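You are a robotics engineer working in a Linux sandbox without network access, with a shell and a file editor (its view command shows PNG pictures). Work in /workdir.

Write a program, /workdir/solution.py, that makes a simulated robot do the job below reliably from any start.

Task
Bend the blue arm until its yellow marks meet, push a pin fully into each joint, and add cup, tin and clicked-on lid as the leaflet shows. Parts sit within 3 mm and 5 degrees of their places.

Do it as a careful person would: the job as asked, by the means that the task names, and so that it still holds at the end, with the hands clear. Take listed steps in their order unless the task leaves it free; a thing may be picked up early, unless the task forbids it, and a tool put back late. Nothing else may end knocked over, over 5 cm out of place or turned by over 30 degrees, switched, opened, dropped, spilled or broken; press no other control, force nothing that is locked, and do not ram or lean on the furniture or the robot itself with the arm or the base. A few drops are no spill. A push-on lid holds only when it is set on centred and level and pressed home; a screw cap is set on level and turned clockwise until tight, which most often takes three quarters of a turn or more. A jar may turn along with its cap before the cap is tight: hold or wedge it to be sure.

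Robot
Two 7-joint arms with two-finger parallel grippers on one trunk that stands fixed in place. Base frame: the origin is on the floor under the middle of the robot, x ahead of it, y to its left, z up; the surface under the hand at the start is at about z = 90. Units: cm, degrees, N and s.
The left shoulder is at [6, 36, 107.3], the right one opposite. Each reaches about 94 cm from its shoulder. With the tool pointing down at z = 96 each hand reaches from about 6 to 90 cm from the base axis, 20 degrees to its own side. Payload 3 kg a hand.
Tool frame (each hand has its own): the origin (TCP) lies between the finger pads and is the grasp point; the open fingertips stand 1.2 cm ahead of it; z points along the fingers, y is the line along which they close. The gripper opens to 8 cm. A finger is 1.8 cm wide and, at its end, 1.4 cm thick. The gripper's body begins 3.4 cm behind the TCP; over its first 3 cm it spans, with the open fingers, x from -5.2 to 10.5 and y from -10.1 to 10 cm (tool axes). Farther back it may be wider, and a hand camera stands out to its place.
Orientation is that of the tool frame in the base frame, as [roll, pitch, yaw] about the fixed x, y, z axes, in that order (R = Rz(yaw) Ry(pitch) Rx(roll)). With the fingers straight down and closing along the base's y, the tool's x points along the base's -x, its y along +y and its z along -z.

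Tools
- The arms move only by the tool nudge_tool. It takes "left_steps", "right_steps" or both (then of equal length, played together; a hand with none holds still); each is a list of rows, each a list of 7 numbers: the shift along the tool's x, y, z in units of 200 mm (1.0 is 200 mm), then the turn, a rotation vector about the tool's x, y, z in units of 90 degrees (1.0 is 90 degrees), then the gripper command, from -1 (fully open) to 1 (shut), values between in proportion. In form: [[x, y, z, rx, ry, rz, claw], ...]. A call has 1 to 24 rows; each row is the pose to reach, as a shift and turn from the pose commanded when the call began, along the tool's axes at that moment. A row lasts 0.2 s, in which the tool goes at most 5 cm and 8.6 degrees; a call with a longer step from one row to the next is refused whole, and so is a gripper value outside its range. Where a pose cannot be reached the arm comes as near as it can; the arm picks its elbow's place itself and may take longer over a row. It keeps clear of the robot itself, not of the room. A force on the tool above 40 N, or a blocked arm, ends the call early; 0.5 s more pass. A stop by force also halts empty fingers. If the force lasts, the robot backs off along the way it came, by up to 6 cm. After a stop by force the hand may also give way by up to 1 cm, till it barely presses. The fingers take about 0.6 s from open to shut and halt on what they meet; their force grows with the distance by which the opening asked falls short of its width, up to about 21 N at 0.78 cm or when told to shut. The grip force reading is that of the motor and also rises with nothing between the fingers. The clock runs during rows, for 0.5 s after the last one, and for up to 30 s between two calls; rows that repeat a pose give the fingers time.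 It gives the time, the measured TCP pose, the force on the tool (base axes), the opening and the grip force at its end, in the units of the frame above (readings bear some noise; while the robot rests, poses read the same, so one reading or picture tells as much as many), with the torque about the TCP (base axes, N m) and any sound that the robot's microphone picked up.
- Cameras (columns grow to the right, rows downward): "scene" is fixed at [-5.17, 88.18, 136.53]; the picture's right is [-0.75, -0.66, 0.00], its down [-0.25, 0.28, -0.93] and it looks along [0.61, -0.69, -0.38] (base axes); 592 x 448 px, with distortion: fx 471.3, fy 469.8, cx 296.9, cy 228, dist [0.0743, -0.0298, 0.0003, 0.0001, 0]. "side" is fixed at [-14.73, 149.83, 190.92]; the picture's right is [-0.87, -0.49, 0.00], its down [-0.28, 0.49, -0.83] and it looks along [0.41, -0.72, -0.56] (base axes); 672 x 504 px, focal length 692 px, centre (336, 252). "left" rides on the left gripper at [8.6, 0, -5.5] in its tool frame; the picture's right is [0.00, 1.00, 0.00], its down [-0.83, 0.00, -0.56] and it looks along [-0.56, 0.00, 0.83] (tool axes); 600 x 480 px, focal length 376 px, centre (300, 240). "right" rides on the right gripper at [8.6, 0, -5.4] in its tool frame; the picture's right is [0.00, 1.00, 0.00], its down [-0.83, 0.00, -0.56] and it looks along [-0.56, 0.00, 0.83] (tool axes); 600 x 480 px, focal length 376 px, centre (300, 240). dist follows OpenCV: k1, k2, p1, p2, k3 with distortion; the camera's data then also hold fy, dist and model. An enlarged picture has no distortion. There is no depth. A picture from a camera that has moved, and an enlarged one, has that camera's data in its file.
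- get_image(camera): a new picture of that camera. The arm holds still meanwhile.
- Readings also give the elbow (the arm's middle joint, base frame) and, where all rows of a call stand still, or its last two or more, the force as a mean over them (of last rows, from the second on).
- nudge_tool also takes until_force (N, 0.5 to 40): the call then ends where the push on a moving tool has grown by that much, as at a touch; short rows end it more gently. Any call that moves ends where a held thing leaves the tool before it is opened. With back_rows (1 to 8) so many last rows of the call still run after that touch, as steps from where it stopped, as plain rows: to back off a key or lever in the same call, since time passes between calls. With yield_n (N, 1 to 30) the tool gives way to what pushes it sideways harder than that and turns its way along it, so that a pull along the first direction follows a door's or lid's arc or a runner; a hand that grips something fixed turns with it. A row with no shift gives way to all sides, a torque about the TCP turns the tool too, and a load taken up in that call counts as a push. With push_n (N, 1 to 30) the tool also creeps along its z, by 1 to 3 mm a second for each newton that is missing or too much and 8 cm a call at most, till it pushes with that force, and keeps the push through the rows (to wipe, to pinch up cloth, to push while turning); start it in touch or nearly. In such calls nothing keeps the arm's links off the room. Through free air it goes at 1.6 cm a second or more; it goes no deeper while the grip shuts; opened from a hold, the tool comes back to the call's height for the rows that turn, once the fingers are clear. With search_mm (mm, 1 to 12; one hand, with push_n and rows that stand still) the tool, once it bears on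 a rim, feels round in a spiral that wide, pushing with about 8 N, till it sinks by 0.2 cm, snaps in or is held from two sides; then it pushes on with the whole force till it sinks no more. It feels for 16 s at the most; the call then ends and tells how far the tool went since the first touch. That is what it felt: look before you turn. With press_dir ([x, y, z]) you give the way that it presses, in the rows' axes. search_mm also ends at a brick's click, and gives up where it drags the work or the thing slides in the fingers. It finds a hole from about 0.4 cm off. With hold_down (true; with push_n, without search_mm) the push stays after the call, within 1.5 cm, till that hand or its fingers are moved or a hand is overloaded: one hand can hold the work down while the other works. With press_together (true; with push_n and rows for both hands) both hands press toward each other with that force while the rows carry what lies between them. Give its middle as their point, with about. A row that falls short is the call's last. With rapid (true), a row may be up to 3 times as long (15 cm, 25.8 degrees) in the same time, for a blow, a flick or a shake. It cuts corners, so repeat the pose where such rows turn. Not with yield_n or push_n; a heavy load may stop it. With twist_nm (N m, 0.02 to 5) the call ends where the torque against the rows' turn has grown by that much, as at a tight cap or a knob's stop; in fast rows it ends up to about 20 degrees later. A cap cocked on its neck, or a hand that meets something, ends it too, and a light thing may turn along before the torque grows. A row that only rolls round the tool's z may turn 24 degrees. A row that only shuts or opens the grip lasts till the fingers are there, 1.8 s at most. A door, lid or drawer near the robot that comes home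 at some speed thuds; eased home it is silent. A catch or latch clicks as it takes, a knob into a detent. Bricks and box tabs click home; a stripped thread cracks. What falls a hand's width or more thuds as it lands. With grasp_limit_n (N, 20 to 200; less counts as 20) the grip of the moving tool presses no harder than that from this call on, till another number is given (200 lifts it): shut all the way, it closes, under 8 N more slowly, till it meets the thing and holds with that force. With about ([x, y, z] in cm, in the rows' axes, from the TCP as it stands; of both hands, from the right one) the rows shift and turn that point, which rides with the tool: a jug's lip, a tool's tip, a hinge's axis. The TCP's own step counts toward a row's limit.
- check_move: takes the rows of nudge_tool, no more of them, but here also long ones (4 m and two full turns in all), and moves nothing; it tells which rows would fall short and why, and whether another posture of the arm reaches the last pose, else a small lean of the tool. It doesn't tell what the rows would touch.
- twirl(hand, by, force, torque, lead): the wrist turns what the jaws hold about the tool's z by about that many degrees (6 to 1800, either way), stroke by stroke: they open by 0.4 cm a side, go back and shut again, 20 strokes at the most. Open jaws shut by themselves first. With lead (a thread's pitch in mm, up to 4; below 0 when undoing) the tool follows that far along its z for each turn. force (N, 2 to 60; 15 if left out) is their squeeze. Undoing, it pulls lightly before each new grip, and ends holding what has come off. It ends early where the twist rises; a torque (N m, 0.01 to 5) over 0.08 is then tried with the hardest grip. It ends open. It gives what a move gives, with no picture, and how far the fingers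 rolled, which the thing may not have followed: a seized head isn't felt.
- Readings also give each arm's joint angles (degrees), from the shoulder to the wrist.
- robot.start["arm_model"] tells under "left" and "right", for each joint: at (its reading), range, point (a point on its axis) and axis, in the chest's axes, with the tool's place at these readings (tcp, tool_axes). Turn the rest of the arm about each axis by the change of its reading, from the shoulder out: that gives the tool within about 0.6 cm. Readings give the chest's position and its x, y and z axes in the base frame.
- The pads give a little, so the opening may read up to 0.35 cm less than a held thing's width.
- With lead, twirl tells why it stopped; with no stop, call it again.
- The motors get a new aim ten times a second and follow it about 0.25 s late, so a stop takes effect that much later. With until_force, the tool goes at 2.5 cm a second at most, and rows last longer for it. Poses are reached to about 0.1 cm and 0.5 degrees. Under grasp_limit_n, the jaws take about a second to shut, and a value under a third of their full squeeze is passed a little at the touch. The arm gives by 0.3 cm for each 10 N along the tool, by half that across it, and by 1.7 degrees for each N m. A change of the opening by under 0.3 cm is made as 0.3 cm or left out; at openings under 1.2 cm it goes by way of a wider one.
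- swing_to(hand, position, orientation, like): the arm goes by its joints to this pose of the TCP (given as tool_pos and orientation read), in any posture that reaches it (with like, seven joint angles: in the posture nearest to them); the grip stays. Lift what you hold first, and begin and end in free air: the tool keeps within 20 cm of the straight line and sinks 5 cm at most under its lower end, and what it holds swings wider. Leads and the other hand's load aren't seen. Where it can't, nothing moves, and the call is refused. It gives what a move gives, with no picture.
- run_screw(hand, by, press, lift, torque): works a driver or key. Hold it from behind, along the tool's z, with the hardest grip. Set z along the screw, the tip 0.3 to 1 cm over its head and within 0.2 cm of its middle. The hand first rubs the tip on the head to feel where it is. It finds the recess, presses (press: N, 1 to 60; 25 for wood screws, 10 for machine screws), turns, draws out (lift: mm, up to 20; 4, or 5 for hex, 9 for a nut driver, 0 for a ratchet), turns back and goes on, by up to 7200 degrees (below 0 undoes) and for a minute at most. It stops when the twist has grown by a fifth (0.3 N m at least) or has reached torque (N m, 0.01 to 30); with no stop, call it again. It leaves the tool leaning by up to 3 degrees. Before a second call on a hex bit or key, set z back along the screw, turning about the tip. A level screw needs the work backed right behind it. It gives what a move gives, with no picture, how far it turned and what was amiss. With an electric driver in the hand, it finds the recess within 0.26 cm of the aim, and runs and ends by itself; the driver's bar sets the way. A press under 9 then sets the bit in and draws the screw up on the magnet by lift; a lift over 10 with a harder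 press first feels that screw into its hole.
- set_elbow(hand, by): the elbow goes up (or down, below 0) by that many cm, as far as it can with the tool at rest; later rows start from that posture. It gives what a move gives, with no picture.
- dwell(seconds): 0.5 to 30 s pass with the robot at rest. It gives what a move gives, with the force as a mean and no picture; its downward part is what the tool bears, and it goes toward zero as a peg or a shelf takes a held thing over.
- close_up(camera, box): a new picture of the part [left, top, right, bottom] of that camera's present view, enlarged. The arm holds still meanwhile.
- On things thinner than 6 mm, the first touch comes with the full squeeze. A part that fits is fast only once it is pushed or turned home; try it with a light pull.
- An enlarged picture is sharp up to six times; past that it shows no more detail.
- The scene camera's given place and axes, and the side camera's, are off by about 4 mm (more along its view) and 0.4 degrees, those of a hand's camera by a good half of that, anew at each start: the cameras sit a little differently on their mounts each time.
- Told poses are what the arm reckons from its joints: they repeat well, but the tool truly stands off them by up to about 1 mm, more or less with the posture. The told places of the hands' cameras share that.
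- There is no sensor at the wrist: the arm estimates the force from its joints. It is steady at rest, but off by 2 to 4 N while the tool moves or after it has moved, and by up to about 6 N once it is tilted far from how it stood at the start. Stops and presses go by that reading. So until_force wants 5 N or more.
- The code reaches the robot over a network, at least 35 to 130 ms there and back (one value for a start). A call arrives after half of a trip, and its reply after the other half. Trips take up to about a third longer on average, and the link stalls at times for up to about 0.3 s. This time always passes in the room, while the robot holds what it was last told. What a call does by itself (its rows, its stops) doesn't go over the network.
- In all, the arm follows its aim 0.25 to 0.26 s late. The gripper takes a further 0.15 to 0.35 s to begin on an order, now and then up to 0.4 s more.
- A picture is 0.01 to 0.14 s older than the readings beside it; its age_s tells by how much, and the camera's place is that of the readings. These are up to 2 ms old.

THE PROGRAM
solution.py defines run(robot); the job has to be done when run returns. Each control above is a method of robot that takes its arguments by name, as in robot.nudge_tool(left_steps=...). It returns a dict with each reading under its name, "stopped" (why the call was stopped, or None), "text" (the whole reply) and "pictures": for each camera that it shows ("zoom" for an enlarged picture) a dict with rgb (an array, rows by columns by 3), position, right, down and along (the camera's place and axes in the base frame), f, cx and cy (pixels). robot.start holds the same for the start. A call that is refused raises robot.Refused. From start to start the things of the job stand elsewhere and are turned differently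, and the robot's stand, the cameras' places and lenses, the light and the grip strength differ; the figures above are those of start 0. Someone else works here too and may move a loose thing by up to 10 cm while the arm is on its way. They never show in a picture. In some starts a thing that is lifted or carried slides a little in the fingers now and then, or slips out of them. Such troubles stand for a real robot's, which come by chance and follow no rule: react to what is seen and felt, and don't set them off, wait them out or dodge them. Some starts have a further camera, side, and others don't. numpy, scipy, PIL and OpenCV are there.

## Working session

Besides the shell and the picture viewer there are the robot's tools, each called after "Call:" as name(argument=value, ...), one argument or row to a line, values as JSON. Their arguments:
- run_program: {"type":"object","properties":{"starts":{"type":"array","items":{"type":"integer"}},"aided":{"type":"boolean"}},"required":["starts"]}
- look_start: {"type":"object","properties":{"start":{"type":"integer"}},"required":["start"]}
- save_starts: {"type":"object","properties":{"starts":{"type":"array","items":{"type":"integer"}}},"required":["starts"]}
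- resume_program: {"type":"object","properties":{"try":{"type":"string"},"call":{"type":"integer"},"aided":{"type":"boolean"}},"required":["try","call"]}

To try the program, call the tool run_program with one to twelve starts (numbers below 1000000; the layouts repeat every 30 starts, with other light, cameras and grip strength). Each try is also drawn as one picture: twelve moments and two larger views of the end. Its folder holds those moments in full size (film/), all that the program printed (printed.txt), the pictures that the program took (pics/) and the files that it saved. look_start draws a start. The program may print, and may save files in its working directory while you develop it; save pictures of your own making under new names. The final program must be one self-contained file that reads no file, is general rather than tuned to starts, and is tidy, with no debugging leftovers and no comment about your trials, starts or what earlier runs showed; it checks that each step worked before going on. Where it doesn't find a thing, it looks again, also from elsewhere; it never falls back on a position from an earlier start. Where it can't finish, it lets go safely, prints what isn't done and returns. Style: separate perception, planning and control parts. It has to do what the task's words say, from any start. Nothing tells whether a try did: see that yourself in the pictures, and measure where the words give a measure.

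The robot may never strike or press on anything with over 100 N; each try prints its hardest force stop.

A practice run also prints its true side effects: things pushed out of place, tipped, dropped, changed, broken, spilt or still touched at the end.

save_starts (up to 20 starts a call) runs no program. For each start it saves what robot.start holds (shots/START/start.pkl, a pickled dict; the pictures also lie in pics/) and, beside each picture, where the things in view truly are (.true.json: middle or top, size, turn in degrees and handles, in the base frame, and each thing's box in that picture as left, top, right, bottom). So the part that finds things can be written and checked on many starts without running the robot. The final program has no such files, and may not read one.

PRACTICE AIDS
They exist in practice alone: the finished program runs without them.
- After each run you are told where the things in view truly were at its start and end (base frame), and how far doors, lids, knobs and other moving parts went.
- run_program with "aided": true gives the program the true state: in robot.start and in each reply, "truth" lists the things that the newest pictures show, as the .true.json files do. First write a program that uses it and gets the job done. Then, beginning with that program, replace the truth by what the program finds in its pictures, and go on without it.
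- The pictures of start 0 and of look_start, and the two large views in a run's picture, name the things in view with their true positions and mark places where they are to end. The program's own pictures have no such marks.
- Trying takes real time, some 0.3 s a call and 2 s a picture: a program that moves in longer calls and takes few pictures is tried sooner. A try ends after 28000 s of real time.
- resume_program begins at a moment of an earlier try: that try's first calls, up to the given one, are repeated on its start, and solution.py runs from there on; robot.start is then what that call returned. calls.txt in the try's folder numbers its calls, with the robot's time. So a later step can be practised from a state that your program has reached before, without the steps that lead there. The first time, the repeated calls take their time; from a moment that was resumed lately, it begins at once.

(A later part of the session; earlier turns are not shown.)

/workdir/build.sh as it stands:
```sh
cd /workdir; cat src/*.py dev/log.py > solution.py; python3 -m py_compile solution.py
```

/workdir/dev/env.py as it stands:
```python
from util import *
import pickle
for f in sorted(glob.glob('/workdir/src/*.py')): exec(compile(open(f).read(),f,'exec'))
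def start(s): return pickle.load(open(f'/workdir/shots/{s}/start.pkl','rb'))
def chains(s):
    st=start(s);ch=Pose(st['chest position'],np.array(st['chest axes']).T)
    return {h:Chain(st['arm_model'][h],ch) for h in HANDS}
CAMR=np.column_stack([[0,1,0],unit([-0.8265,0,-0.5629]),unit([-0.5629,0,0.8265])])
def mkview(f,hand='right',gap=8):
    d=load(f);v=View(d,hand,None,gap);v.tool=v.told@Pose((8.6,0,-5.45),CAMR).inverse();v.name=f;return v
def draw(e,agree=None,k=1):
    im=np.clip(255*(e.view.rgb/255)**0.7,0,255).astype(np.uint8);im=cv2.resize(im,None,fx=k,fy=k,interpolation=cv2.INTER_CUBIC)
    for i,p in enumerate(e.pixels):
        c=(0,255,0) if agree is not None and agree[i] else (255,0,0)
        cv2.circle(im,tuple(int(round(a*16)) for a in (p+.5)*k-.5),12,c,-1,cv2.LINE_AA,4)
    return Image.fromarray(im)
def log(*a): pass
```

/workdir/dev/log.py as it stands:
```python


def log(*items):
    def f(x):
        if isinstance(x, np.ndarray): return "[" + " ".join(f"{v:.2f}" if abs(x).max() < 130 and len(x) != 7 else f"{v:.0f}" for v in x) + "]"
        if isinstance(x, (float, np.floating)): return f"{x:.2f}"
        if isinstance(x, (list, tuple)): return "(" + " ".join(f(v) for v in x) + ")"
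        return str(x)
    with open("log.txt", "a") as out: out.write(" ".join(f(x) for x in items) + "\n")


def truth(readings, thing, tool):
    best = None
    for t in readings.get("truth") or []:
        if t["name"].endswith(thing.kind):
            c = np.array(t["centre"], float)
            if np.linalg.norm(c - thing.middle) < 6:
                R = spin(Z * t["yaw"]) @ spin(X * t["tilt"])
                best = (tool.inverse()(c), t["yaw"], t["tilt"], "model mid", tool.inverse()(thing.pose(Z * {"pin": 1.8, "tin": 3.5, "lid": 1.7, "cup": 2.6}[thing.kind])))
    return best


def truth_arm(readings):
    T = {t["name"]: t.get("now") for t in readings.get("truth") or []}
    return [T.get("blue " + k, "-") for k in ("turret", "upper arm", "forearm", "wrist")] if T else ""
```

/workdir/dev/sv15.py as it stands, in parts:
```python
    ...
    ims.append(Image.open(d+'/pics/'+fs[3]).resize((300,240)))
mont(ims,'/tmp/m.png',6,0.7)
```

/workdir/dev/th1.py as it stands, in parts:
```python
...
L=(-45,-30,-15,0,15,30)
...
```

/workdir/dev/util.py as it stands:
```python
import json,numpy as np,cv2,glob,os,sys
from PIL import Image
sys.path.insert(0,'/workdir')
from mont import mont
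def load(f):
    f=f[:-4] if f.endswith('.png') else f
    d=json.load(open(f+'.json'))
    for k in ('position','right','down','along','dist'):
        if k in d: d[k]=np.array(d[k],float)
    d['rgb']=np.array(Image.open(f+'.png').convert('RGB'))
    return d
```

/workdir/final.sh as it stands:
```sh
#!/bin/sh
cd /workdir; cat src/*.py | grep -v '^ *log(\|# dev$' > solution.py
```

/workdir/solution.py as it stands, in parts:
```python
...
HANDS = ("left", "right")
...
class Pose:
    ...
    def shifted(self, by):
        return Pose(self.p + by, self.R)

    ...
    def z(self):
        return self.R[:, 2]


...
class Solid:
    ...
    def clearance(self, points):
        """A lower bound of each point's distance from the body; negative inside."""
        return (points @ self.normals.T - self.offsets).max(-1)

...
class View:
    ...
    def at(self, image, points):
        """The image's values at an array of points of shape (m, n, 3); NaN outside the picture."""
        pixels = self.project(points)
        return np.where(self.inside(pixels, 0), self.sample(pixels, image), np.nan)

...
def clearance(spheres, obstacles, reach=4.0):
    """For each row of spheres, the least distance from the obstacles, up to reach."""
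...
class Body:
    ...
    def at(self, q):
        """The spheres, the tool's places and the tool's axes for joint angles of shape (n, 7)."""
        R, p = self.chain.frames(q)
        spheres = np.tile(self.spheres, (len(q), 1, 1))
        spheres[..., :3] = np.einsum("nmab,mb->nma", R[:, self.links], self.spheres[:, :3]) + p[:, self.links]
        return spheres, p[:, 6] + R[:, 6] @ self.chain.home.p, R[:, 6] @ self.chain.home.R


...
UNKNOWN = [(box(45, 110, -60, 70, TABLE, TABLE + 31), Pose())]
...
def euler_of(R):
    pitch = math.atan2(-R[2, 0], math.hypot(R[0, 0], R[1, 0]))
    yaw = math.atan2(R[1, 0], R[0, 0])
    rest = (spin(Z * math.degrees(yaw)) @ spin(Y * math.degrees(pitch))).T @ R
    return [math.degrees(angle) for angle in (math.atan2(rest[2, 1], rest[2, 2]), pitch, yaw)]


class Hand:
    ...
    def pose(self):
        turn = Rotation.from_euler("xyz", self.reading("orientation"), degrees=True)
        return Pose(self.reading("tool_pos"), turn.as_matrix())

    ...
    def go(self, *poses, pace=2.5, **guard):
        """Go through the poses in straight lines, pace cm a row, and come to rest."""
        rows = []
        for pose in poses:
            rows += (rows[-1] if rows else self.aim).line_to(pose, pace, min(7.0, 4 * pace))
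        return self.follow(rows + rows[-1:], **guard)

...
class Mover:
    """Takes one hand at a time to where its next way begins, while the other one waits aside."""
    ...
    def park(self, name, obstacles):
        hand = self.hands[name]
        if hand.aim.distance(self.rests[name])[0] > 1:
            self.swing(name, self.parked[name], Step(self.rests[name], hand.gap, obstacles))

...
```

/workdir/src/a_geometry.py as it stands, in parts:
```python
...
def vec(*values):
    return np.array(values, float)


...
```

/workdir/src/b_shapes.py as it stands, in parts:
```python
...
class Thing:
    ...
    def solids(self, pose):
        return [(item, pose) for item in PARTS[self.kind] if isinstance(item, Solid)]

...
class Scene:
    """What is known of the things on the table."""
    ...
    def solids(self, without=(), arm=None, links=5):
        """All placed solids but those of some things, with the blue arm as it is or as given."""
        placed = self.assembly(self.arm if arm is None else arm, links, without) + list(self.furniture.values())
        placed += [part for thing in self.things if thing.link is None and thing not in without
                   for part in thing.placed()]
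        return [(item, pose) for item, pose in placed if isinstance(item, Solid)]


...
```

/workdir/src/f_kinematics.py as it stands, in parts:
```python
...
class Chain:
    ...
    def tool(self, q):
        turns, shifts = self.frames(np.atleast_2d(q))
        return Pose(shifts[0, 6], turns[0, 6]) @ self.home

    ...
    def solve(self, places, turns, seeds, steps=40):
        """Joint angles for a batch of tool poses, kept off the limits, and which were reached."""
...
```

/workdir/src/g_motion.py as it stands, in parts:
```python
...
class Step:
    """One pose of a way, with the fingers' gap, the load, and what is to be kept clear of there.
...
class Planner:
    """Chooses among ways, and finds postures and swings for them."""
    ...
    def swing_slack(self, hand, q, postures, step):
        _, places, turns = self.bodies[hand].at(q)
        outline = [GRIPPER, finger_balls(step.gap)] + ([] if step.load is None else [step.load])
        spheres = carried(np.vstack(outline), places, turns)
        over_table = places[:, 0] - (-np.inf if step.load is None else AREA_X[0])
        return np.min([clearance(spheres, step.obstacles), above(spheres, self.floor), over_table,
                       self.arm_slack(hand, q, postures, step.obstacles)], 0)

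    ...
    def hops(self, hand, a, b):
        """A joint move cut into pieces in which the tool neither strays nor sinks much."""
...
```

Call:
run_program(
  starts=[45,47],
  aided=true,
)

```text
start 45: the program ran to its end; ended at 233 s after 100 calls; force stops 0; side effects: none; picture: runs/042_start45/film.png
truly, at the start (base frame, cm): red locking pin middle [71.7, 24.4, 90.8], turned -173.0 degrees; red locking pin middle [40.2, 34.3, 90.8], turned 22.0 degrees; red locking pin middle [47.9, 37.0, 90.8], turned 10.0 degrees; red locking pin middle [39.3, 11.4, 90.8], turned -120.0 degrees; small shaker tin middle [56.8, -15.8, 93.5], turned 58.0 degrees; small orange cup middle [57.3, -24.8, 92.6], turned 54.0 degrees; small shaker lid middle [43.0, -17.4, 91.7], turned 171.0 degrees; blue wrist middle [70.9, -5.6, 105.1], turned to 45.0 degrees (shut -45.0, open 75.0); blue forearm middle [69.1, 2.4, 108.7], turned to -60.0 degrees (shut -90.0, open 15.0); blue upper arm middle [60.6, 12.4, 105.8], turned to 30.0 degrees (shut -30.0, open 45.0); blue turret middle [59.0, 18.8, 96.9], turned to 30.0 degrees (shut -45.0, open 60.0); pin holder middle [55.0, 41.0, 92.0], turned -90.0 degrees
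truly, at the end (base frame, cm): red locking pin middle [71.7, 24.4, 90.8], turned -173.0 degrees; red locking pin middle [40.2, 34.3, 90.8], turned 22.0 degrees; red locking pin middle [47.9, 37.0, 90.8], turned 10.0 degrees; red locking pin middle [55.6, 23.2, 94.1], turned 60.0 degrees; small shaker tin middle [56.8, -15.8, 93.5], turned 58.0 degrees; small orange cup middle [57.3, -24.8, 92.6], turned 54.0 degrees; small shaker lid middle [43.0, -17.4, 91.7], turned 171.0 degrees; blue upper arm middle [57.3, 15.6, 108.3], turned to 0.2 degrees (shut -30.0, open 45.0); blue turret middle [59.1, 18.5, 96.9], turned to 0.3 degrees (shut -45.0, open 60.0); blue forearm middle [59.7, 8.6, 111.0], turned to 0.2 degrees (shut -90.0, open 15.0); pin holder middle [55.0, 41.0, 92.0], turned -90.0 degrees; blue wrist middle [57.3, 3.3, 104.9], turned to -0.7 degrees (shut -45.0, open 75.0); leaflet middle [87.0, 38.3, 103.3], turned -87.0 degrees
truly, parts that move: blue wrist turns from -45 (shut) to 75 (open) degrees: 45 at the start, -0.9 to 45.1 on the way, -0.7 at the end; blue forearm turns from -90 (shut) to 15 (open) degrees: -60 at the start, -60 to 0.2 on the way, 0.2 at the end; blue upper arm turns from -30 (shut) to 45 (open) degrees: 30 at the start, -0.1 to 30.3 on the way, 0.2 at the end; blue turret turns from -45 (shut) to 60 (open) degrees: 30 at the start, 0.1 to 30.4 on the way, 0.3 at the end

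start 47: the program ran to its end; ended at 264 s after 114 calls; force stops 0; side effects: none; picture: runs/042_start47/film.png
truly, at the start (base frame, cm): red locking pin middle [42.3, 7.1, 90.8], turned -140.0 degrees; red locking pin middle [66.3, 12.4, 90.8], turned 5.0 degrees; red locking pin middle [65.2, 18.9, 90.8], turned -80.0 degrees; red locking pin middle [43.4, -2.4, 90.8], turned -159.0 degrees; small shaker tin middle [64.1, -50.8, 93.5], turned 128.0 degrees; small orange cup middle [57.9, -32.9, 92.6], turned -5.0 degrees; small shaker lid middle [38.5, -32.7, 91.7], turned -55.0 degrees; blue upper arm middle [60.6, -7.6, 105.8], turned to 30.0 degrees (shut -30.0, open 45.0); blue turret middle [59.0, -1.2, 96.9], turned to 30.0 degrees (shut -45.0, open 60.0); pin holder middle [55.0, 21.0, 92.0], turned -90.0 degrees; blue wrist middle [70.9, -25.6, 105.1], turned to 45.0 degrees (shut -45.0, open 75.0); leaflet middle [83.3, 26.9, 103.3], turned -92.0 degrees; blue forearm middle [69.1, -17.6, 108.7], turned to -60.0 degrees (shut -90.0, open 15.0)
truly, at the end (base frame, cm): red locking pin middle [55.6, 3.2, 94.1], turned 45.0 degrees; red locking pin middle [66.3, 12.4, 90.8], turned 5.0 degrees; red locking pin middle [65.2, 18.9, 90.8], turned -80.0 degrees; red locking pin middle [43.4, -2.4, 90.8], turned -159.0 degrees; small shaker tin middle [64.1, -50.8, 93.5], turned 128.0 degrees; small orange cup middle [57.9, -32.9, 92.6], turned -5.0 degrees; small shaker lid middle [38.5, -32.7, 91.7], turned -55.0 degrees; blue upper arm middle [57.2, -4.3, 108.3], turned to 0.1 degrees (shut -30.0, open 45.0); blue turret middle [59.1, -1.5, 96.9], turned to 0.3 degrees (shut -45.0, open 60.0); pin holder middle [55.0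, 21.0, 92.0], turned -90.0 degrees; blue forearm middle [59.7, -11.4, 111.0], turned to 0.0 degrees (shut -90.0, open 15.0); blue wrist middle [57.3, -16.8, 105.0], turned to 0.2 degrees (shut -45.0, open 75.0); leaflet middle [83.3, 26.9, 103.3], turned -92.0 degrees
truly, parts that move: blue upper arm turns from -30 (shut) to 45 (open) degrees: 30 at the start, 0 to 30 on the way, 0.1 at the end; blue turret turns from -45 (shut) to 60 (open) degrees: 30 at the start, 0.1 to 30.2 on the way, 0.3 at the end; blue wrist turns from -45 (shut) to 75 (open) degrees: 45 at the start, 0.2 to 45 on the way, 0.2 at the end; blue forearm turns from -90 (shut) to 15 (open) degrees: -60 at the start, -60 to 0 on the way, 0 at the end
```

```bash
cd /workdir/runs; for s in 45 47; do grep -h "swing\|WAY\|^pick\|^place" 042_start$s/log.txt | cut -c1-200; echo; done
```

```text
   swing left [-1 -18 4 105 1 94 3] [-10 -40 -12 121 -8 99 -20] [-10 -40 -12 121 -8 99 -20] off 0.27 4.20 
   swing right [14 1 5 83 -0 96 19] [3 -30 -9 110 -2 107 -7] [4 -30 -10 110 -2 107 -7] off 0.62 5.80 
   swing right [4 -30 -9 110 -2 108 -7] [12 -15 15 98 13 99 23] [14 -15 12 98 12 99 23] off 2.35 9.50 
   swing right [14 -15 12 98 12 99 23] [8 1 -5 77 28 105 -9] [6 2 -3 77 28 105 -9] off 2.75 12.20 
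   swing right [6 2 -3 77 28 105 -9] [-1 -41 -17 120 -11 100 -16] [-2 -41 -16 120 -11 100 -16] off 0.84 15.30 
   swing left [-10 -40 -12 120 -8 99 -20] [14 -12 12 94 -1 103 30] [13 -12 13 94 -0 103 29] off 1.48 18.00 
   swing left [13 -12 13 94 -0 103 29] [-12 13 -1 59 22 119 -18] [-8 13 -7 59 23 119 -19] off 5.82 22.10 
   swing left [-8 13 -7 59 23 119 -19] [-14 -24 -2 105 4 108 -19] [-13 -24 -2 106 4 108 -19] off 0.84 24.50 
   swing left [-13 -24 -2 106 4 108 -19] [7 -12 8 130 46 41 -74] [8 -12 7 130 46 41 -74] off 1.26 56.90 
   swing left [6 -6 4 120 44 67 -99] [-10 -40 -12 121 -8 99 -20] [-10 -40 -12 120 -8 99 -20] off 0.17 74.90 
   swing right [-2 -41 -16 120 -11 100 -16] [26 -19 18 128 13 45 20] [25 -19 19 128 14 45 20] off 1.22 77.70 
   swing right [25 -19 19 128 14 45 20] [-1 -41 -17 120 -11 100 -16] [-1 -42 -17 120 -11 100 -16] off 0.26 82.10 
   swing left [-10 -40 -12 121 -8 99 -20] [8 -6 1 120 44 66 -99] [9 -6 1 119 44 66 -98] off 0.56 84.70 
   swing left [0 -1 -9 124 70 87 -124] [-10 -40 -12 121 -8 99 -20] [-10 -40 -12 120 -8 99 -20] off 0.29 102.80 
   swing right [-1 -42 -17 120 -11 100 -16] [10 -21 33 128 22 47 14] [11 -21 32 128 21 46 15] off 1.11 105.70 
   swing right [11 -21 32 128 21 46 15] [7 16 30 70 4 87 -54] [10 16 26 70 5 87 -55] off 3.44 110.00 
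   swing right [-17 8 34 119 84 65 -123] [-1 -41 -17 120 -11 100 -16] [-2 -41 -16 120 -11 100 -17] off 0.84 132.80 
   swing left [-10 -40 -12 120 -8 99 -20] [4 -14 43 114 -16 81 65] [4 -14 43 114 -16 81 65] off 0.37 135.60 
   swing left [4 -15 43 114 -16 80 65] [-45 -41 79 87 -10 92 70] [-42 -32 84 86 -18 94 76] off 8.95 141.10 
   swing left [-42 -32 84 86 -18 94 76] [-93 -67 115 59 -4 104 76] [-92 -68 113 60 -2 103 75] off 2.28 143.40 
   swing left [-76 -36 104 92 13 75 80] [-21 -24 61 114 -4 79 56] [-20 -24 61 114 -5 79 56] off 0.39 163.50 
   swing left [-20 -24 61 114 -5 79 56] [-10 -40 -12 121 -8 99 -20] [-10 -40 -12 121 -8 99 -20] off 0.39 170.50 
   swing right [-2 -41 -16 120 -11 100 -16] [-24 -41 40 118 10 80 25] [-24 -41 40 118 10 79 25] off 0.23 172.90 
   swing right [-24 -41 40 118 10 79 25] [-46 -41 97 116 30 59 66] [-46 -41 96 116 30 60 66] off 0.49 175.20 
pick pin [37.75 12.31 90.80] right [-46 -41 96 116 30 60 66] 0.98 [-0.97 -0.00 0.26] 1.60 (0 0)
WAY [67 53 2 59 -75 93 -67] [51.82 25.42 104.69]
   swing right [-46 -42 96 115 31 61 67] [1 3 57 85 -12 55 38] [-3 4 62 85 -12 55 38] off 4.33 199.90 
   swing right [-3 4 62 85 -12 55 38] [49 49 18 54 -54 50 8] [49 48 18 54 -54 50 8] off 0.46 202.00 
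   swing right [49 48 18 54 -54 50 8] [67 53 2 59 -75 93 -67] [67 52 3 60 -75 93 -66] off 0.79 204.80 
place pin [67 52 3 60 -75 93 -66] 2.49 (210 1 1.00) [55.65 23.17 95.88]

   swing left [18 12 4 70 -1 99 22] [1 -42 -18 120 -12 100 -15] [0 -42 -18 120 -12 100 -15] off 0.44 5.70 
   swing right [-10 -15 -1 101 -0 94 -12] [-10 -29 -1 110 2 107 -12] [-9 -29 -1 110 2 108 -12] off 0.37 7.70 
   swing right [-9 -29 -1 110 2 108 -12] [-2 -16 26 97 16 100 20] [-1 -16 25 98 15 100 20] off 0.98 10.50 
   swing right [-1 -16 25 98 15 100 20] [-6 1 9 78 28 104 -9] [-8 1 11 78 28 104 -9] off 2.02 13.30 
   swing right [-8 1 11 78 28 104 -9] [-16 -39 -8 121 -5 99 -23] [-16 -39 -8 120 -5 99 -23] off 0.41 16.40 
   swing left [0 -42 -18 120 -12 100 -15] [22 -12 6 94 -2 103 31] [21 -12 7 94 -2 102 31] off 1.06 19.10 
   swing left [21 -12 7 94 -2 102 31] [-15 13 3 59 21 119 -18] [-14 13 0 59 21 119 -18] off 2.07 21.50 
   swing left [-14 13 0 59 21 119 -18] [-14 -24 -1 106 4 108 -19] [-15 -24 -1 105 4 108 -19] off 0.38 24.60 
   swing left [-15 -24 -1 105 4 108 -19] [1 -42 -18 120 -12 100 -15] [0 -42 -18 120 -12 100 -15] off 0.84 56.10 
   swing right [-16 -39 -8 120 -5 99 -23] [-15 35 33 57 6 100 -106] [-14 35 30 56 7 100 -106] off 2.45 59.90 
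   swing right [-25 -6 25 109 28 77 -97] [11 -40 10 144 24 55 -7] [12 -40 10 144 24 55 -7] off 0.50 80.10 
   swing right [12 -40 10 144 24 55 -7] [-16 -39 -8 121 -5 99 -23] [-16 -39 -9 120 -5 99 -23] off 0.61 86.60 
   swing left [0 -42 -18 120 -12 100 -15] [16 5 15 108 43 52 -82] [19 5 12 108 43 52 -82] off 2.93 89.80 
   swing left [4 1 12 122 83 66 -119] [1 -42 -18 120 -12 100 -15] [0 -42 -18 120 -12 100 -15] off 0.94 110.50 
   swing right [-16 -39 -9 120 -5 99 -23] [47 -40 -7 145 -29 55 4] [45 -40 -6 146 -28 55 3] off 2.08 113.10 
   swing right [45 -40 -6 146 -28 55 3] [46 8 -26 76 -1 98 -69] [42 8 -20 76 -2 98 -69] off 5.32 117.30 
   swing right [29 -3 -30 117 56 76 -110] [-16 -39 -8 121 -5 99 -23] [-16 -39 -8 120 -5 98 -23] off 0.41 140.20 
   swing left [0 -42 -18 120 -12 100 -15] [59 -2 -10 79 10 93 52] [55 -2 -5 79 10 93 51] off 4.52 142.90 
   swing left [55 -2 -5 79 10 93 51] [82 25 -27 71 -13 96 73] [80 25 -24 70 -14 96 74] off 2.33 144.50 
   swing left [80 25 -24 70 -14 96 74] [57 23 -19 62 -8 95 48] [56 23 -17 62 -8 95 48] off 1.22 149.80 
   swing left [56 23 -17 62 -8 95 48] [29 -10 -18 91 -10 98 16] [28 -9 -18 91 -10 98 16] off 0.51 152.40 
   swing left [28 -9 -18 91 -10 98 16] [1 -42 -18 120 -12 100 -15] [0 -42 -17 120 -12 100 -15] off 0.84 154.10 
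   swing right [-16 -39 -8 120 -5 99 -23] [-11 12 -3 125 70 89 41] [-10 12 -4 125 71 89 41] off 0.94 156.70 
   swing right [0 -6 1 120 32 69 78] [17 -39 6 144 21 54 -5] [17 -39 5 144 20 54 -5] off 0.40 179.40 
   swing right [17 -39 5 144 20 54 -5] [4 -2 -5 115 56 78 69] [5 -2 -6 115 57 78 70] off 1.47 185.50 
   swing right [5 -3 -6 117 57 76 70] [15 -39 7 144 22 55 -5] [16 -39 6 144 21 54 -5] off 1.49 203.00 
   swing right [16 -39 6 144 21 54 -5] [-14 -20 56 134 40 84 20] [-12 -19 54 134 39 83 21] off 2.67 210.80 
   swing right [-12 -19 54 134 39 83 21] [-52 -65 86 111 51 79 71] [-52 -64 87 111 50 78 72] off 1.69 212.90 
pick pin [41.33 8.50 90.80] right [-52 -64 87 111 50 78 72] 0.92 [-0.97 -0.00 0.26] 1.60 (0 0)
WAY [-72 -46 119 101 -38 71 -65] [52.68 6.31 104.68]
   swing right [-51 -63 87 112 50 77 70] [-44 -57 75 99 21 73 36] [-44 -56 76 98 20 73 36] off 0.95 233.60 
   swing right [-44 -56 76 98 20 73 36] [-72 -46 119 101 -38 71 -65] [-71 -47 117 101 -36 70 -66] off 1.67 237.40 
place pin [-71 -47 117 101 -36 70 -66] 2.11 (225 1 1.00) [55.77 3.18 95.86]
```

```bash
cd /workdir/dev; cat > sw2.py <<'E'
from env import *
np.set_printoptions(linewidth=200,suppress=True,precision=1)
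P=Planner(start(135));ch=P.chains['right']
print(ch.low,ch.high)
sc=Scene();sc.arm=vec(58.7,18.5,90,-.1,.56,.08,.17,.13)
a=vec(63.5, 5.8, -13.4, 123.9, -18.6, 56.8, 94.1);b=vec(47.6, 31.4, 7.3, 81.4, -12.6, 85.1, -5.1)
left=vec(-9.6, -40.2, -12.0, 120.5, -7.9, 98.9, -20.1)
g=vec(71,53,-5,59,-70,91,-67);T=ch.tool(g);print(T.p)
st=Step(None,1.6,sc.solids())
rng=np.random.default_rng(0)
n=600
q,ok=ch.solve(np.tile(T.p,(n,1)),np.tile(T.R,(n,1,1)),rng.uniform(ch.low,ch.high,(n,7)),8);q,ok=ch.solve(np.tile(T.p,(n,1)),np.tile(T.R,(n,1,1)),q,8);q,ok=ch.solve(np.tile(T.p,(n,1)),np.tile(T.R,(n,1,1)),q,8)
q=q[ok];q=q[np.argsort(q[:,2])]
last=None
for x in q:
    if last is not None and abs(x-last).max()<6: continue
    last=x
    d=x-a;t=(b-a)@d/(d@d);L=np.linspace(a,x,40)
    print(x,'t %.2f resid %.0f'%(t,np.linalg.norm(a+t*d-b)),'slack %.1f'%P.swing_slack('right',L,{'left':left},st).min(),'hops',len(P.hops('right',a,x)))
E
python3 sw2.py
```

```text
[-164.  -99. -164.    6. -164.  -33. -209.] [164.  99. 164. 174. 164. 179. 119.]
[ 52.1  25.2 104.7]
[-120.7  -54.1 -163.    58.5  -85.8   98.8  -65.7] t 0.18 resid 103 slack -44.8 hops 8
[-124.5  -55.3 -155.4   58.5  -91.5  101.6  -65.6] t 0.19 resid 102 slack -44.1 hops 8
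[-129.2  -57.5 -145.7   58.6  -99.   105.3  -65.9] t 0.19 resid 102 slack -43.1 hops 8
[-132.4  -59.6 -138.5   58.8 -105.   108.2  -66.4] t 0.19 resid 102 slack -42.4 hops 8
[-136.6  -63.2 -128.5   59.2 -114.   112.3  -67.6] t 0.19 resid 101 slack -41.1 hops 8
[-141.9  -71.1 -112.3   60.4 -130.7  119.1  -71.2] t 0.18 resid 101 slack -38.7 hops 8
[-143.3  -74.4 -106.8   60.9 -137.2  121.3  -73. ] t 0.18 resid 101 slack -37.8 hops 8
[ 102.3   98.  -103.3   61.9   30.3   75.5 -101.9] t 0.36 resid 75 slack -7.0 hops 2
[-144.3  -77.7 -101.7   61.5 -143.7  123.2  -75.1] t 0.18 resid 101 slack -36.9 hops 8
[ 102.6   96.7 -101.3   62.    27.9   74.8 -101. ] t 0.37 resid 74 slack -7.0 hops 2
[-144.4  -78.1 -101.1   61.5 -144.5  123.5  -75.4] t 0.18 resid 101 slack -36.8 hops 8
[ 102.8   96.  -100.3   62.1   26.8   74.6 -100.6] t 0.37 resid 74 slack -7.0 hops 2
[-144.5  -78.7 -100.2   61.6 -145.6  123.8  -75.8] t 0.18 resid 101 slack -36.6 hops 8
[ 103.    95.1  -99.1   62.2   25.2   74.2 -100. ] t 0.37 resid 74 slack -6.7 hops 2
[-144.9  -80.4  -97.8   61.8 -148.9  124.6  -76.9] t 0.18 resid 101 slack -36.2 hops 8
[103.3  92.8 -95.9  62.5  21.2  73.4 -98.4] t 0.38 resid 73 slack -6.2 hops 2
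[-145.1  -81.8  -95.9   62.  -151.6  125.2  -77.9] t 0.18 resid 101 slack -35.8 hops 8
[103.4  92.  -94.9  62.5  19.9  73.1 -97.9] t 0.38 resid 73 slack -6.1 hops 2
[-145.3  -83.7  -93.3   62.3 -155.3  126.   -79.3] t 0.18 resid 101 slack -35.2 hops 8
[-145.5  -87.6  -88.1   62.7 -163.   127.3  -82.4] t 0.17 resid 101 slack -34.1 hops 8
[103.4  82.9 -82.9  63.    4.4  71.4 -91.4] t 0.42 resid 70 slack -3.6 hops 2
[102.3  77.2 -75.3  63.   -5.5  71.5 -87.2] t 0.44 resid 67 slack -3.5 hops 2
[101.1  73.6 -70.1  62.9 -12.   72.  -84.5] t 0.46 resid 65 slack -3.5 hops 2
[ 99.1  69.4 -63.4  62.5 -19.8  73.1 -81.2] t 0.48 resid 63 slack -3.4 hops 1
[ 97.   66.3 -57.7  62.2 -26.   74.4 -78.8] t 0.50 resid 61 slack -2.9 hops 1
[ 93.3  62.1 -48.8  61.5 -35.   76.8 -75.6] t 0.52 resid 57 slack -3.3 hops 1
[ 90.5  59.7 -42.6  61.1 -40.7  78.6 -73.7] t 0.54 resid 55 slack -3.3 hops 1
[ 86.9  57.4 -35.1  60.6 -47.1  81.  -71.8] t 0.55 resid 52 slack -2.9 hops 1
[ 82.9  55.5 -27.4  60.1 -53.4  83.5 -70.1] t 0.56 resid 50 slack -2.0 hops 1
[ 79.6  54.4 -21.   59.7 -58.3  85.6 -69. ] t 0.57 resid 48 slack -1.7 hops 1
[ 76.   53.6 -14.3  59.4 -63.3  87.8 -68.1] t 0.57 resid 47 slack -1.3 hops 1
[ 72.6  53.1  -7.9  59.1 -67.9  90.  -67.3] t 0.57 resid 46 slack -0.5 hops 1
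[ 66.5  53.    3.4  58.7 -76.   93.9 -66.3] t 0.56 resid 46 slack 0.7 hops 1
[ 62.9  53.4  10.2  58.6 -80.9  96.3 -65.9] t 0.55 resid 46 slack 1.5 hops 1
[ 58.9  54.2  17.9  58.5 -86.5  99.1 -65.7] t 0.54 resid 48 slack 2.4 hops 1
[ 55.5  55.3  24.7  58.5 -91.5 101.7 -65.7] t 0.53 resid 49 slack 3.2 hops 1
[ 51.6  57.   32.5  58.5 -97.7 104.7 -65.8] t 0.51 resid 52 slack 3.7 hops 1
[  48.3   59.1   39.9   58.7 -103.6  107.6  -66.3] t 0.49 resid 54 slack 3.2 hops 1
[  45.6   61.2   46.3   58.9 -109.2  110.2  -66.9] t 0.47 resid 56 slack 2.4 hops 1
[  42.7   64.    53.4   59.3 -115.8  113.1  -67.9] t 0.45 resid 59 slack 1.4 hops 1
[  40.6   66.8   59.6   59.7 -121.9  115.7  -69.1] t 0.43 resid 61 slack 0.4 hops 1
[  38.7   69.8   65.4   60.2 -128.1  118.1  -70.5] t 0.41 resid 64 slack -0.6 hops 1
[  37.2   72.9   70.8   60.7 -134.3  120.4  -72.2] t 0.39 resid 66 slack -1.6 hops 2
[  36.1   76.1   75.9   61.2 -140.6  122.4  -74.1] t 0.38 resid 67 slack -3.0 hops 2
[ -77.4  -96.9   78.3   62.    28.4   75.  -101.2] t 0.29 resid 82 slack -5.4 hops 4
[  35.6   78.3   79.2   61.5 -144.9  123.6  -75.5] t 0.37 resid 69 slack -4.1 hops 2
[ -77.2  -95.9   79.7   62.1   26.7   74.6 -100.5] t 0.29 resid 82 slack -5.2 hops 4
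[  35.1   80.5   82.3   61.8 -149.1  124.6  -77. ] t 0.36 resid 70 slack -5.1 hops 2
[-76.8 -93.4  83.3  62.4  22.3  73.6 -98.8] t 0.30 resid 82 slack -4.8 hops 3
[  34.9   81.7   83.9   62.  -151.4  125.2  -77.8] t 0.35 resid 70 slack -5.6 hops 2
[-76.6 -92.2  84.9  62.5  20.2  73.2 -98. ] t 0.30 resid 82 slack -4.6 hops 3
[  34.7   84.2   87.4   62.3 -156.4  126.2  -79.7] t 0.34 resid 71 slack -6.7 hops 2
[-76.4 -89.6  88.3  62.7  15.8  72.5 -96.2] t 0.30 resid 82 slack -4.1 hops 3
[  34.6   87.4   91.5   62.6 -162.5  127.2  -82.2] t 0.33 resid 73 slack -7.9 hops 2
[-76.4 -86.3  92.6  62.9  10.2  71.8 -93.9] t 0.30 resid 81 slack -3.5 hops 3
[-77.2 -79.3 101.8  63.   -1.8  71.3 -88.8] t 0.30 resid 81 slack -2.2 hops 3
[-78.2 -75.6 107.   62.9  -8.4  71.6 -86. ] t 0.30 resid 82 slack -1.7 hops 3
[-79.9 -71.4 113.4  62.7 -16.1  72.5 -82.8] t 0.30 resid 82 slack -1.6 hops 3
[-81.9 -67.8 119.4  62.4 -22.9  73.7 -80. ] t 0.30 resid 82 slack -1.4 hops 3
[-84.8 -64.  126.9  61.8 -30.7  75.6 -77.1] t 0.29 resid 83 slack -1.1 hops 3
[-88.4 -60.6 135.   61.3 -38.6  77.9 -74.4] t 0.29 resid 84 slack -0.7 hops 3
[-92.1 -58.  142.8  60.7 -45.4  80.3 -72.3] t 0.28 resid 85 slack -0.4 hops 3
[-97.2 -55.5 152.9  60.1 -53.6  83.6 -70.1] t 0.27 resid 86 slack 0.1 hops 2
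[-101.   -54.2  160.2   59.7  -59.2   86.   -68.8] t 0.26 resid 87 slack 0.2 hops 2
```

```bash
cd /workdir; sh build.sh; cat >> solution.py <<'E'

def run(robot):
    import pickle, time
    m = Mover(robot); P = m.planner
    for hand in m.hands.values():
        hand.go(hand.pose.shifted(Z * max(0, 130 - hand.pose.p[2])), pace=4)
    m.park("left", UNKNOWN)
    rng = np.random.default_rng(1); h = m.hands["right"]; ch = P.chains["right"]; out = []
    step = Step(None, 8.0, UNKNOWN)
    while len(out) < 160:
        a = h.joints
        b = np.clip(a + rng.normal(size=7) * rng.uniform(10, 50) * vec(1, .7, 1, .7, 1, .7, 2), ch.low + 10, ch.high - 10)
        T = ch.tool(b)
        if T.z[2] > 0.1 or T.p[0] < 25 or T.p[2] > 150 or len(P.hops("right", a, b)) > 1: continue
        if P.swing_slack("right", np.linspace(a, b, 30), {n: m.hands[n].joints for n in HANDS}, step)[8:].min() < 3.9: continue
        if min(clearance(P.bodies["right"].at(np.linspace(a, b, 30))[0][8:], UNKNOWN, 20.0)) < 7: continue
        t0 = robot.dwell(seconds=0.5)["t"]
        try:
            r = robot.swing_to(hand="right", position=T.p.tolist(), orientation=euler_of(T.R), like=b.tolist())
        except robot.Refused as e:
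            print("refused", a, b, e); out.append((a, b, None, 0, str(e))); continue
        m.readings.update(r)
        out.append((a, b, h.joints, r["t"] - t0, r["text"]))
    pickle.dump(out, open("swings.pkl", "wb"))
E
```

```text
(no output)
```

Call:
run_program(
  starts=[45],
  aided=true,
)

```text
start 45: the program ran to its end; ended at 473 s after 323 calls; force stops 0; side effects: none; picture: runs/043_start45/film.png
truly, at the start (base frame, cm): red locking pin middle [71.7, 24.4, 90.8], turned -173.0 degrees; red locking pin middle [40.2, 34.3, 90.8], turned 22.0 degrees; red locking pin middle [47.9, 37.0, 90.8], turned 10.0 degrees; red locking pin middle [39.3, 11.4, 90.8], turned -120.0 degrees; small shaker tin middle [56.8, -15.8, 93.5], turned 58.0 degrees; small orange cup middle [57.3, -24.8, 92.6], turned 54.0 degrees; small shaker lid middle [43.0, -17.4, 91.7], turned 171.0 degrees; blue wrist middle [70.9, -5.6, 105.1], turned to 45.0 degrees (shut -45.0, open 75.0); blue forearm middle [69.1, 2.4, 108.7], turned to -60.0 degrees (shut -90.0, open 15.0); blue upper arm middle [60.6, 12.4, 105.8], turned to 30.0 degrees (shut -30.0, open 45.0); blue turret middle [59.0, 18.8, 96.9], turned to 30.0 degrees (shut -45.0, open 60.0); pin holder middle [55.0, 41.0, 92.0], turned -90.0 degrees
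truly, at the end (base frame, cm): red locking pin middle [71.7, 24.4, 90.8], turned -173.0 degrees; red locking pin middle [40.2, 34.3, 90.8], turned 22.0 degrees; red locking pin middle [47.9, 37.0, 90.8], turned 10.0 degrees; red locking pin middle [39.3, 11.4, 90.8], turned -120.0 degrees; small shaker tin middle [56.8, -15.8, 93.5], turned 58.0 degrees; small orange cup middle [57.3, -24.8, 92.6], turned 54.0 degrees; small shaker lid middle [43.0, -17.4, 91.7], turned 171.0 degrees; blue forearm middle [69.1, 2.4, 108.7], turned to -60.0 degrees (shut -90.0, open 15.0); blue wrist middle [70.9, -5.6, 105.1], turned to 45.0 degrees (shut -45.0, open 75.0); blue upper arm middle [60.6, 12.4, 105.8], turned to 30.0 degrees (shut -30.0, open 45.0); pin holder middle [55.0, 41.0, 92.0], turned -90.0 degrees
truly, parts that move: blue wrist turns from -45 (shut) to 75 (open) degrees: 45 at the start, 45 to 45 on the way, 45 at the end; blue forearm turns from -90 (shut) to 15 (open) degrees: -60 at the start, -60 to -60 on the way, -60 at the end; blue upper arm turns from -30 (shut) to 45 (open) degrees: 30 at the start, 30 to 30 on the way, 30 at the end; blue turret turns from -45 (shut) to 60 (open) degrees: 30 at the start, 30 to 30 on the way, 30 at the end
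refused [-104.1   37.   128.    55.9  -62.8  143.7   90.5] [-106.00676317   23.56311122  148.2401052   104.48287016  -88.75275111
  147.2103979    65.69696979] it found no way there; nothing moved
```

```bash
cd /workdir; sh final.sh; cd dev; cat > sw3.py <<'E'
from env import *
np.set_printoptions(linewidth=220,suppress=True,precision=0)
import matplotlib;matplotlib.use('Agg');import matplotlib.pyplot as plt
P=Planner(start(135));ch=P.chains['right']
D=[d for d in pickle.load(open('/workdir/runs/043_start45/swings.pkl','rb')) if d[2] is not None]
R=[]
for a,b,c,t,text in D:
    pl=P.bodies['right'].at(np.linspace(a,c,21))[1];L=np.linalg.norm(np.diff(pl,axis=0),axis=1)
    pb=P.bodies['right'].at(np.linspace(a,b,21))[1]
    R.append((abs(c-a).max(),L.sum(),t,abs(c-b).max(),np.linalg.norm(pl-pb,axis=1).max(),abs(c-a)[:4].max()))
R=np.array(R)
A=np.c_[R[:,0],np.ones(len(R))];k=np.linalg.lstsq(A,R[:,2],rcond=None)[0];print(k*100)
for i in np.argsort(-R[:,3])[:12]: print(D[i][0],D[i][1],D[i][2],'%.1f s off %.0f dev %.1f'%(R[i,2],R[i,3],R[i,4]))
print()
for i in np.argsort(-(R[:,2]-A@k))[:10]: print(D[i][0],D[i][1],D[i][2],'%.1f s off %.0f dev %.1f'%(R[i,2],R[i,3],R[i,4]))
print(D[0][4][:300]);print(set(l.split(':')[0] for d in D for l in d[4].splitlines()))
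f,ax=plt.subplots(1,3,figsize=(15,4));ax[0].scatter(R[:,0],R[:,2],c=R[:,3]);ax[1].scatter(R[:,1],R[:,2],c=R[:,3]);ax[2].scatter(R[:,0],R[:,3]);f.savefig('/tmp/m.png',dpi=70)
E
python3 sw3.py
```

```text
Traceback (most recent call last):
  File "/workdir/dev/sw3.py", line 3, in <module>
    import matplotlib;matplotlib.use('Agg');import matplotlib.pyplot as plt
    ^^^^^^^^^^^^^^^^^
ModuleNotFoundError: No module named 'matplotlib'
```

```bash
cd /workdir/dev; sed -i '/matplotlib/d;/plt\./d' sw3.py; cat >> sw3.py <<'E'
np.set_printoptions(precision=1)
o=np.argsort(R[:,0]);print(R[o][::4][:,[0,5,1,2,3,4]])
E
python3 sw3.py
```

```text
[  2. 101.]
[ -34.  -28.   60.   98.  -34.  159. -193.] [ -59.  -59.   57.   80.   10.  125. -199.] [ -28.  -15.   75.   79.  -21.  130. -160.] 1.6 s off 44 dev 3.3
[ 64. -68. -99.  79.   5.  50.  64.] [ 52. -65. -84.  80. -15.  40. 108.] [ 52. -50. -97.  80.  14.  40.  93.] 1.6 s off 29 dev 0.9
[-104.   37.  128.   56.  -63.  144.   90.] [-101.   60.  128.   69.  -63.  145.   61.] [-120.   34.  107.   73.  -36.  126.   44.] 1.9 s off 27 dev 1.8
[-124.   -3.   71.   73.  -32.  115.  -91.] [-154.  -25.   69.   82.   30.   93. -104.] [-135.  -12.   64.   83.   15.   88.  -95.] 1.9 s off 19 dev 1.5
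[ 69. -34. -94.  62.   7. 121. 103.] [ 83. -35. -73.  68. -13. 123. 109.] [ 74. -16. -87.  68.   4. 121.  94.] 1.2 s off 19 dev 1.3
[ -21.    6.   25.   93.   -6.    4. -144.] [ -36.   -3.   43.   95.  -11.   13. -124.] [ -18.   -2.   25.   95.  -14.   14. -122.] 1.3 s off 18 dev 0.6
[ -61.    8.   82.   95.  -93.   75. -174.] [ -42.   30.  100.   89. -118.   47. -199.] [ -45.   16.   90.   88. -107.   36. -194.] 1.7 s off 14 dev 1.4
[-114.  -12.   44.  112.   85.   46. -116.] [-122.    1.   75.   74.  -31.   75.  -49.] [-108.    1.   62.   74.  -30.   75.  -50.] 3.5 s off 14 dev 0.9
[ 76.   5. -96.  70.   8.  92. -17.] [120.   5. -72.  69.  32.  89.  29.] [108.   3. -58.  69.  29.  88.  30.] 2.6 s off 14 dev 0.4
[  66.  -39. -101.   64.   43.   98.  107.] [ 93. -44. -79.  79.  57. 136. 109.] [ 92. -33. -89.  78.  66. 144. 104.] 1.9 s off 11 dev 0.9
[-54.   9. -13. 112.  98.  42. -87.] [-100.    0.   35.   94.   77.   83.  -84.] [-90.   0.  25.  94.  77.  83. -84.] 2.2 s off 10 dev 0.2
[-118.  -33.  128.   34.   62.  151.   62.] [-115.  -24.  132.   32.   50.  145.   66.] [-113.  -26.  122.   31.   58.  147.   65.] 1.0 s off 10 dev 0.1

[ 14. -26. -29.  92. -13. 132.  86.] [ 56. -32. -58.  89.   6. 109.  86.] [ 53. -29. -58.  89.   8. 109.  83.] 2.6 s off 4 dev 0.3
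[ 62. -34. -88.  74. -14.  67.  72.] [  67.  -38. -116.   78.  -10.   53.   93.] [  67.  -39. -115.   78.  -11.   54.   94.] 2.3 s off 1 dev 0.1
[ 96. -14. -54.  84.  10.  62.  56.] [ 67. -26. -66.  97.  -4.  68.  44.] [ 64. -23. -65.  97.   0.  68.  42.] 2.4 s off 4 dev 0.3
[  90.   40. -114.   90.   41.   82. -100.] [ 112.   31.  -94.   81.   45.   79. -103.] [ 112.   28.  -92.   82.   41.   78. -102.] 2.2 s off 4 dev 0.3
[-67. -21.  82.  73. -12. 133.  14.] [-101.  -17.   76.   89.  -32.  146.   19.] [-100.  -16.   76.   88.  -32.  146.   19.] 2.4 s off 1 dev 0.2
[ 79.  16. -76.  70.  22.  83. -51.] [ 121.  -11.  -58.   98.   48.   63. -133.] [ 117.   -9.  -54.   97.   50.   64. -134.] 3.5 s off 5 dev 0.4
[ 15. -28.  -5.  85.  -0. 142.  73.] [ 17. -27. -32.  91. -13. 133.  88.] [ 14. -26. -29.  92. -13. 132.  86.] 2.2 s off 4 dev 0.2
[ 46.  -8. -98.  70.  30.  78.  43.] [  55.  -32. -103.   68.   22.   89.   19.] [  55.  -32. -104.   68.   22.   89.   19.] 2.2 s off 0 dev 0.0
[-100.  -16.   76.   88.  -32.  146.   19.] [-69. -23. 104.  71. -17. 138. 109.] [-69. -23. 103.  71. -17. 137. 109.] 3.6 s off 1 dev 0.1
[ 112.   28.  -92.   82.   41.   78. -102.] [  90.   27.  -71.   74.   60.   64. -123.] [  88.   24.  -66.   74.   55.   63. -122.] 2.2 s off 5 dev 0.4
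t: 7.7
left_tool_pos: [33.99, 52.01, 130.01]
left_orientation: [179.8, 0.1, -180.0]
left_force: [2.5, 2.5, 1.2]
left_ft_torque: [-0.28, 0.17, 0.13]
left_finger_gap: 7.99
left_grip_force: 0.1
left_joint angles: [-9.9, -40.3, -11.8, 120.7, -7.9, 98.8, -20.2]
left_elbow: [-8.39, 35.19, 136.59]
right_to
{'right_grip_force', 'left_orientation', 'left_grip_force', 'left_force', 'left_ft_torque', 'right_orientation', 'left_finger_gap', 'right_joint angles', 'chest axes', 'right_force', 'left_elbow', 'left_tool_pos', 'right_elbow', 'right_ft_torque', 'left_joint angles', 'right_tool_pos', 'right_finger_gap', 'chest position', 't'}
[[  5.9   5.6   3.5   1.    4.7   0.1]
 [ 10.3  10.3  13.9   1.    1.3   0.1]
 [ 13.2   8.3   7.1   1.    0.7   0. ]
 [ 15.6  13.9   6.6   1.2   6.2   0.1]
 [ 16.9   8.   10.7   1.9   0.5   0. ]
 [ 17.4   8.3   8.    1.9   2.7   0.1]
 [ 18.5  13.2  39.6   2.    1.1   0.2]
 [ 20.1  20.1  26.6   1.4   0.9   0.2]
 [ 21.2  17.7  19.4   1.3   8.8   0.9]
 [ 23.2  21.6  10.5   1.6   1.2   0.2]
 [ 24.1  10.4  18.9   1.3   3.6   0.1]
 [ 24.3  11.7  13.1   1.4   1.7   0.1]
 [ 25.4  25.4   9.1   2.2   4.8   0.4]
 [ 26.6  26.6  27.1   2.3   1.3   0.1]
 [ 27.4  11.2  17.4   2.2   1.    0.2]
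 [ 28.2  28.2  11.8   1.5   7.6   0.5]
 [ 29.1  12.6  23.3   1.4   0.5   0.1]
 [ 29.2  19.8  16.9   1.4   3.1   0.1]
 [ 30.9  30.9  17.9   1.6   0.6   0.1]
 [ 31.7  27.5  61.6   1.5   0.6   0. ]
 [ 32.3  27.    7.2   1.5   0.7   0.1]
 [ 33.1  18.8  19.1   1.6  44.    3.3]
 [ 34.2  33.2  23.6   1.7   0.7   0.1]
 [ 34.9  34.9  16.5   1.9   6.6   0.2]
 [ 37.3  14.1  11.6   1.6   0.7   0.1]
 [ 39.3  39.3  17.5   2.6   3.5   0.3]
 [ 41.1  17.7  27.8   1.8   5.6   0.3]
 [ 43.5  43.5  48.4   2.    3.    0.1]
 [ 45.7  11.4  21.    2.    1.3   0. ]
 [ 46.9  11.4  10.1   1.9  19.    1.5]
 [ 48.7  48.7  22.9   2.3   8.7   0.8]
 [ 52.6  34.7  14.4   2.    5.5   0.4]
 [ 56.6  32.1  40.7   2.1   2.2   0.1]
 [ 58.4  58.4  74.6   2.5   7.1   1.2]
 [ 63.8  39.5  15.6   2.3   1.7   0.1]
 [ 66.   36.4  59.8   2.3   6.1   0.1]
 [ 74.9  24.1  11.9   2.5   4.7   0.3]
 [ 85.7  20.2  22.2   2.8   9.8   0.6]
 [104.1  18.   35.1   3.3   1.5   0.1]
 [133.7  50.2  84.    3.9   3.5   1. ]]
```

```bash
cd /workdir; cat > solution.py <<'E'
def run(robot):
    s = robot.start
    for k in ("stopped", "right_joint angles", "right_tool_pos", "right_orientation", "right_force", "left_joint angles"):
        print(k, s.get(k))
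    for c in ("scene", "right"):
        robot.get_image(camera=c)
E
```

```text
(no output)
```

Call:
resume_program(
  try="039_start47",
  call=85,
)

```text
start 47: the program ran to its end; ended at 201 s after 2 calls; force stops 1, the hardest at 40 N; side effects: arm pin turret is still touched; arm upper is still touched; picture: runs/044_start47/film.png
truly, at the start (base frame, cm): red locking pin middle [42.3, 7.1, 90.8], turned -140.0 degrees; red locking pin middle [66.3, 12.4, 90.8], turned 5.0 degrees; red locking pin middle [65.2, 18.9, 90.8], turned -80.0 degrees; red locking pin middle [43.4, -2.4, 90.8], turned -159.0 degrees; small shaker tin middle [64.1, -50.8, 93.5], turned 128.0 degrees; small orange cup middle [57.9, -32.9, 92.6], turned -5.0 degrees; small shaker lid middle [38.5, -32.7, 91.7], turned -55.0 degrees; blue upper arm middle [60.6, -7.6, 105.8], turned to 30.0 degrees (shut -30.0, open 45.0); blue turret middle [59.0, -1.2, 96.9], turned to 30.0 degrees (shut -45.0, open 60.0); pin holder middle [55.0, 21.0, 92.0], turned -90.0 degrees; blue wrist middle [70.9, -25.6, 105.1], turned to 45.0 degrees (shut -45.0, open 75.0); leaflet middle [83.3, 26.9, 103.3], turned -92.0 degrees; blue forearm middle [69.1, -17.6, 108.7], turned to -60.0 degrees (shut -90.0, open 15.0)
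truly, at the end (base frame, cm): red locking pin middle [47.0, 3.3, 100.2], turned -48.0 degrees; red locking pin middle [66.3, 12.4, 90.8], turned 5.0 degrees; red locking pin middle [65.2, 18.9, 90.8], turned -80.0 degrees; red locking pin middle [43.4, -2.4, 90.8], turned -159.0 degrees; small shaker tin middle [64.1, -50.8, 93.5], turned 128.0 degrees; small orange cup middle [57.9, -32.9, 92.6], turned -5.0 degrees; small shaker lid middle [38.5, -32.7, 91.7], turned -55.0 degrees; blue turret middle [59.1, -1.5, 96.9], turned to -0.2 degrees (shut -45.0, open 60.0); blue upper arm middle [57.2, -4.3, 108.3], turned to -0.4 degrees (shut -30.0, open 45.0); blue forearm middle [59.6, -11.3, 111.1], turned to -0.3 degrees (shut -90.0, open 15.0); blue wrist middle [57.2, -16.8, 105.1], turned to 0.7 degrees (shut -45.0, open 75.0); pin holder middle [55.0, 21.0, 92.0], turned -90.0 degrees; leaflet middle [83.3, 26.9, 103.3], turned -92.0 degrees
truly, parts that move: blue upper arm turns from -30 (shut) to 45 (open) degrees: 30 at the start, -0.4 to 30 on the way, -0.4 at the end; blue turret turns from -45 (shut) to 60 (open) degrees: 30 at the start, -0.2 to 30.3 on the way, -0.2 at the end; blue wrist turns from -45 (shut) to 75 (open) degrees: 45 at the start, 0.7 to 45 on the way, 0.7 at the end; blue forearm turns from -90 (shut) to 15 (open) degrees: -60 at the start, -60 to -0.3 on the way, -0.3 at the end
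stopped stopped (right hand): the force on the tool passed its limit at 40 N (the readings are from after the stop); the commanded pose is now the measured one
right_joint angles [-88.8, -30.4, 123.0, 97.4, 20.5, 89.9, -14.3]
right_tool_pos [46.29, 2.6, 101.88]
right_orientation [-179.2, -23.5, -137.6]
right_force [-2.6, 2.0, -0.2]
left_joint angles [-0.1, -41.8, -17.4, 120.4, -11.7, 99.8, -15.0]
```

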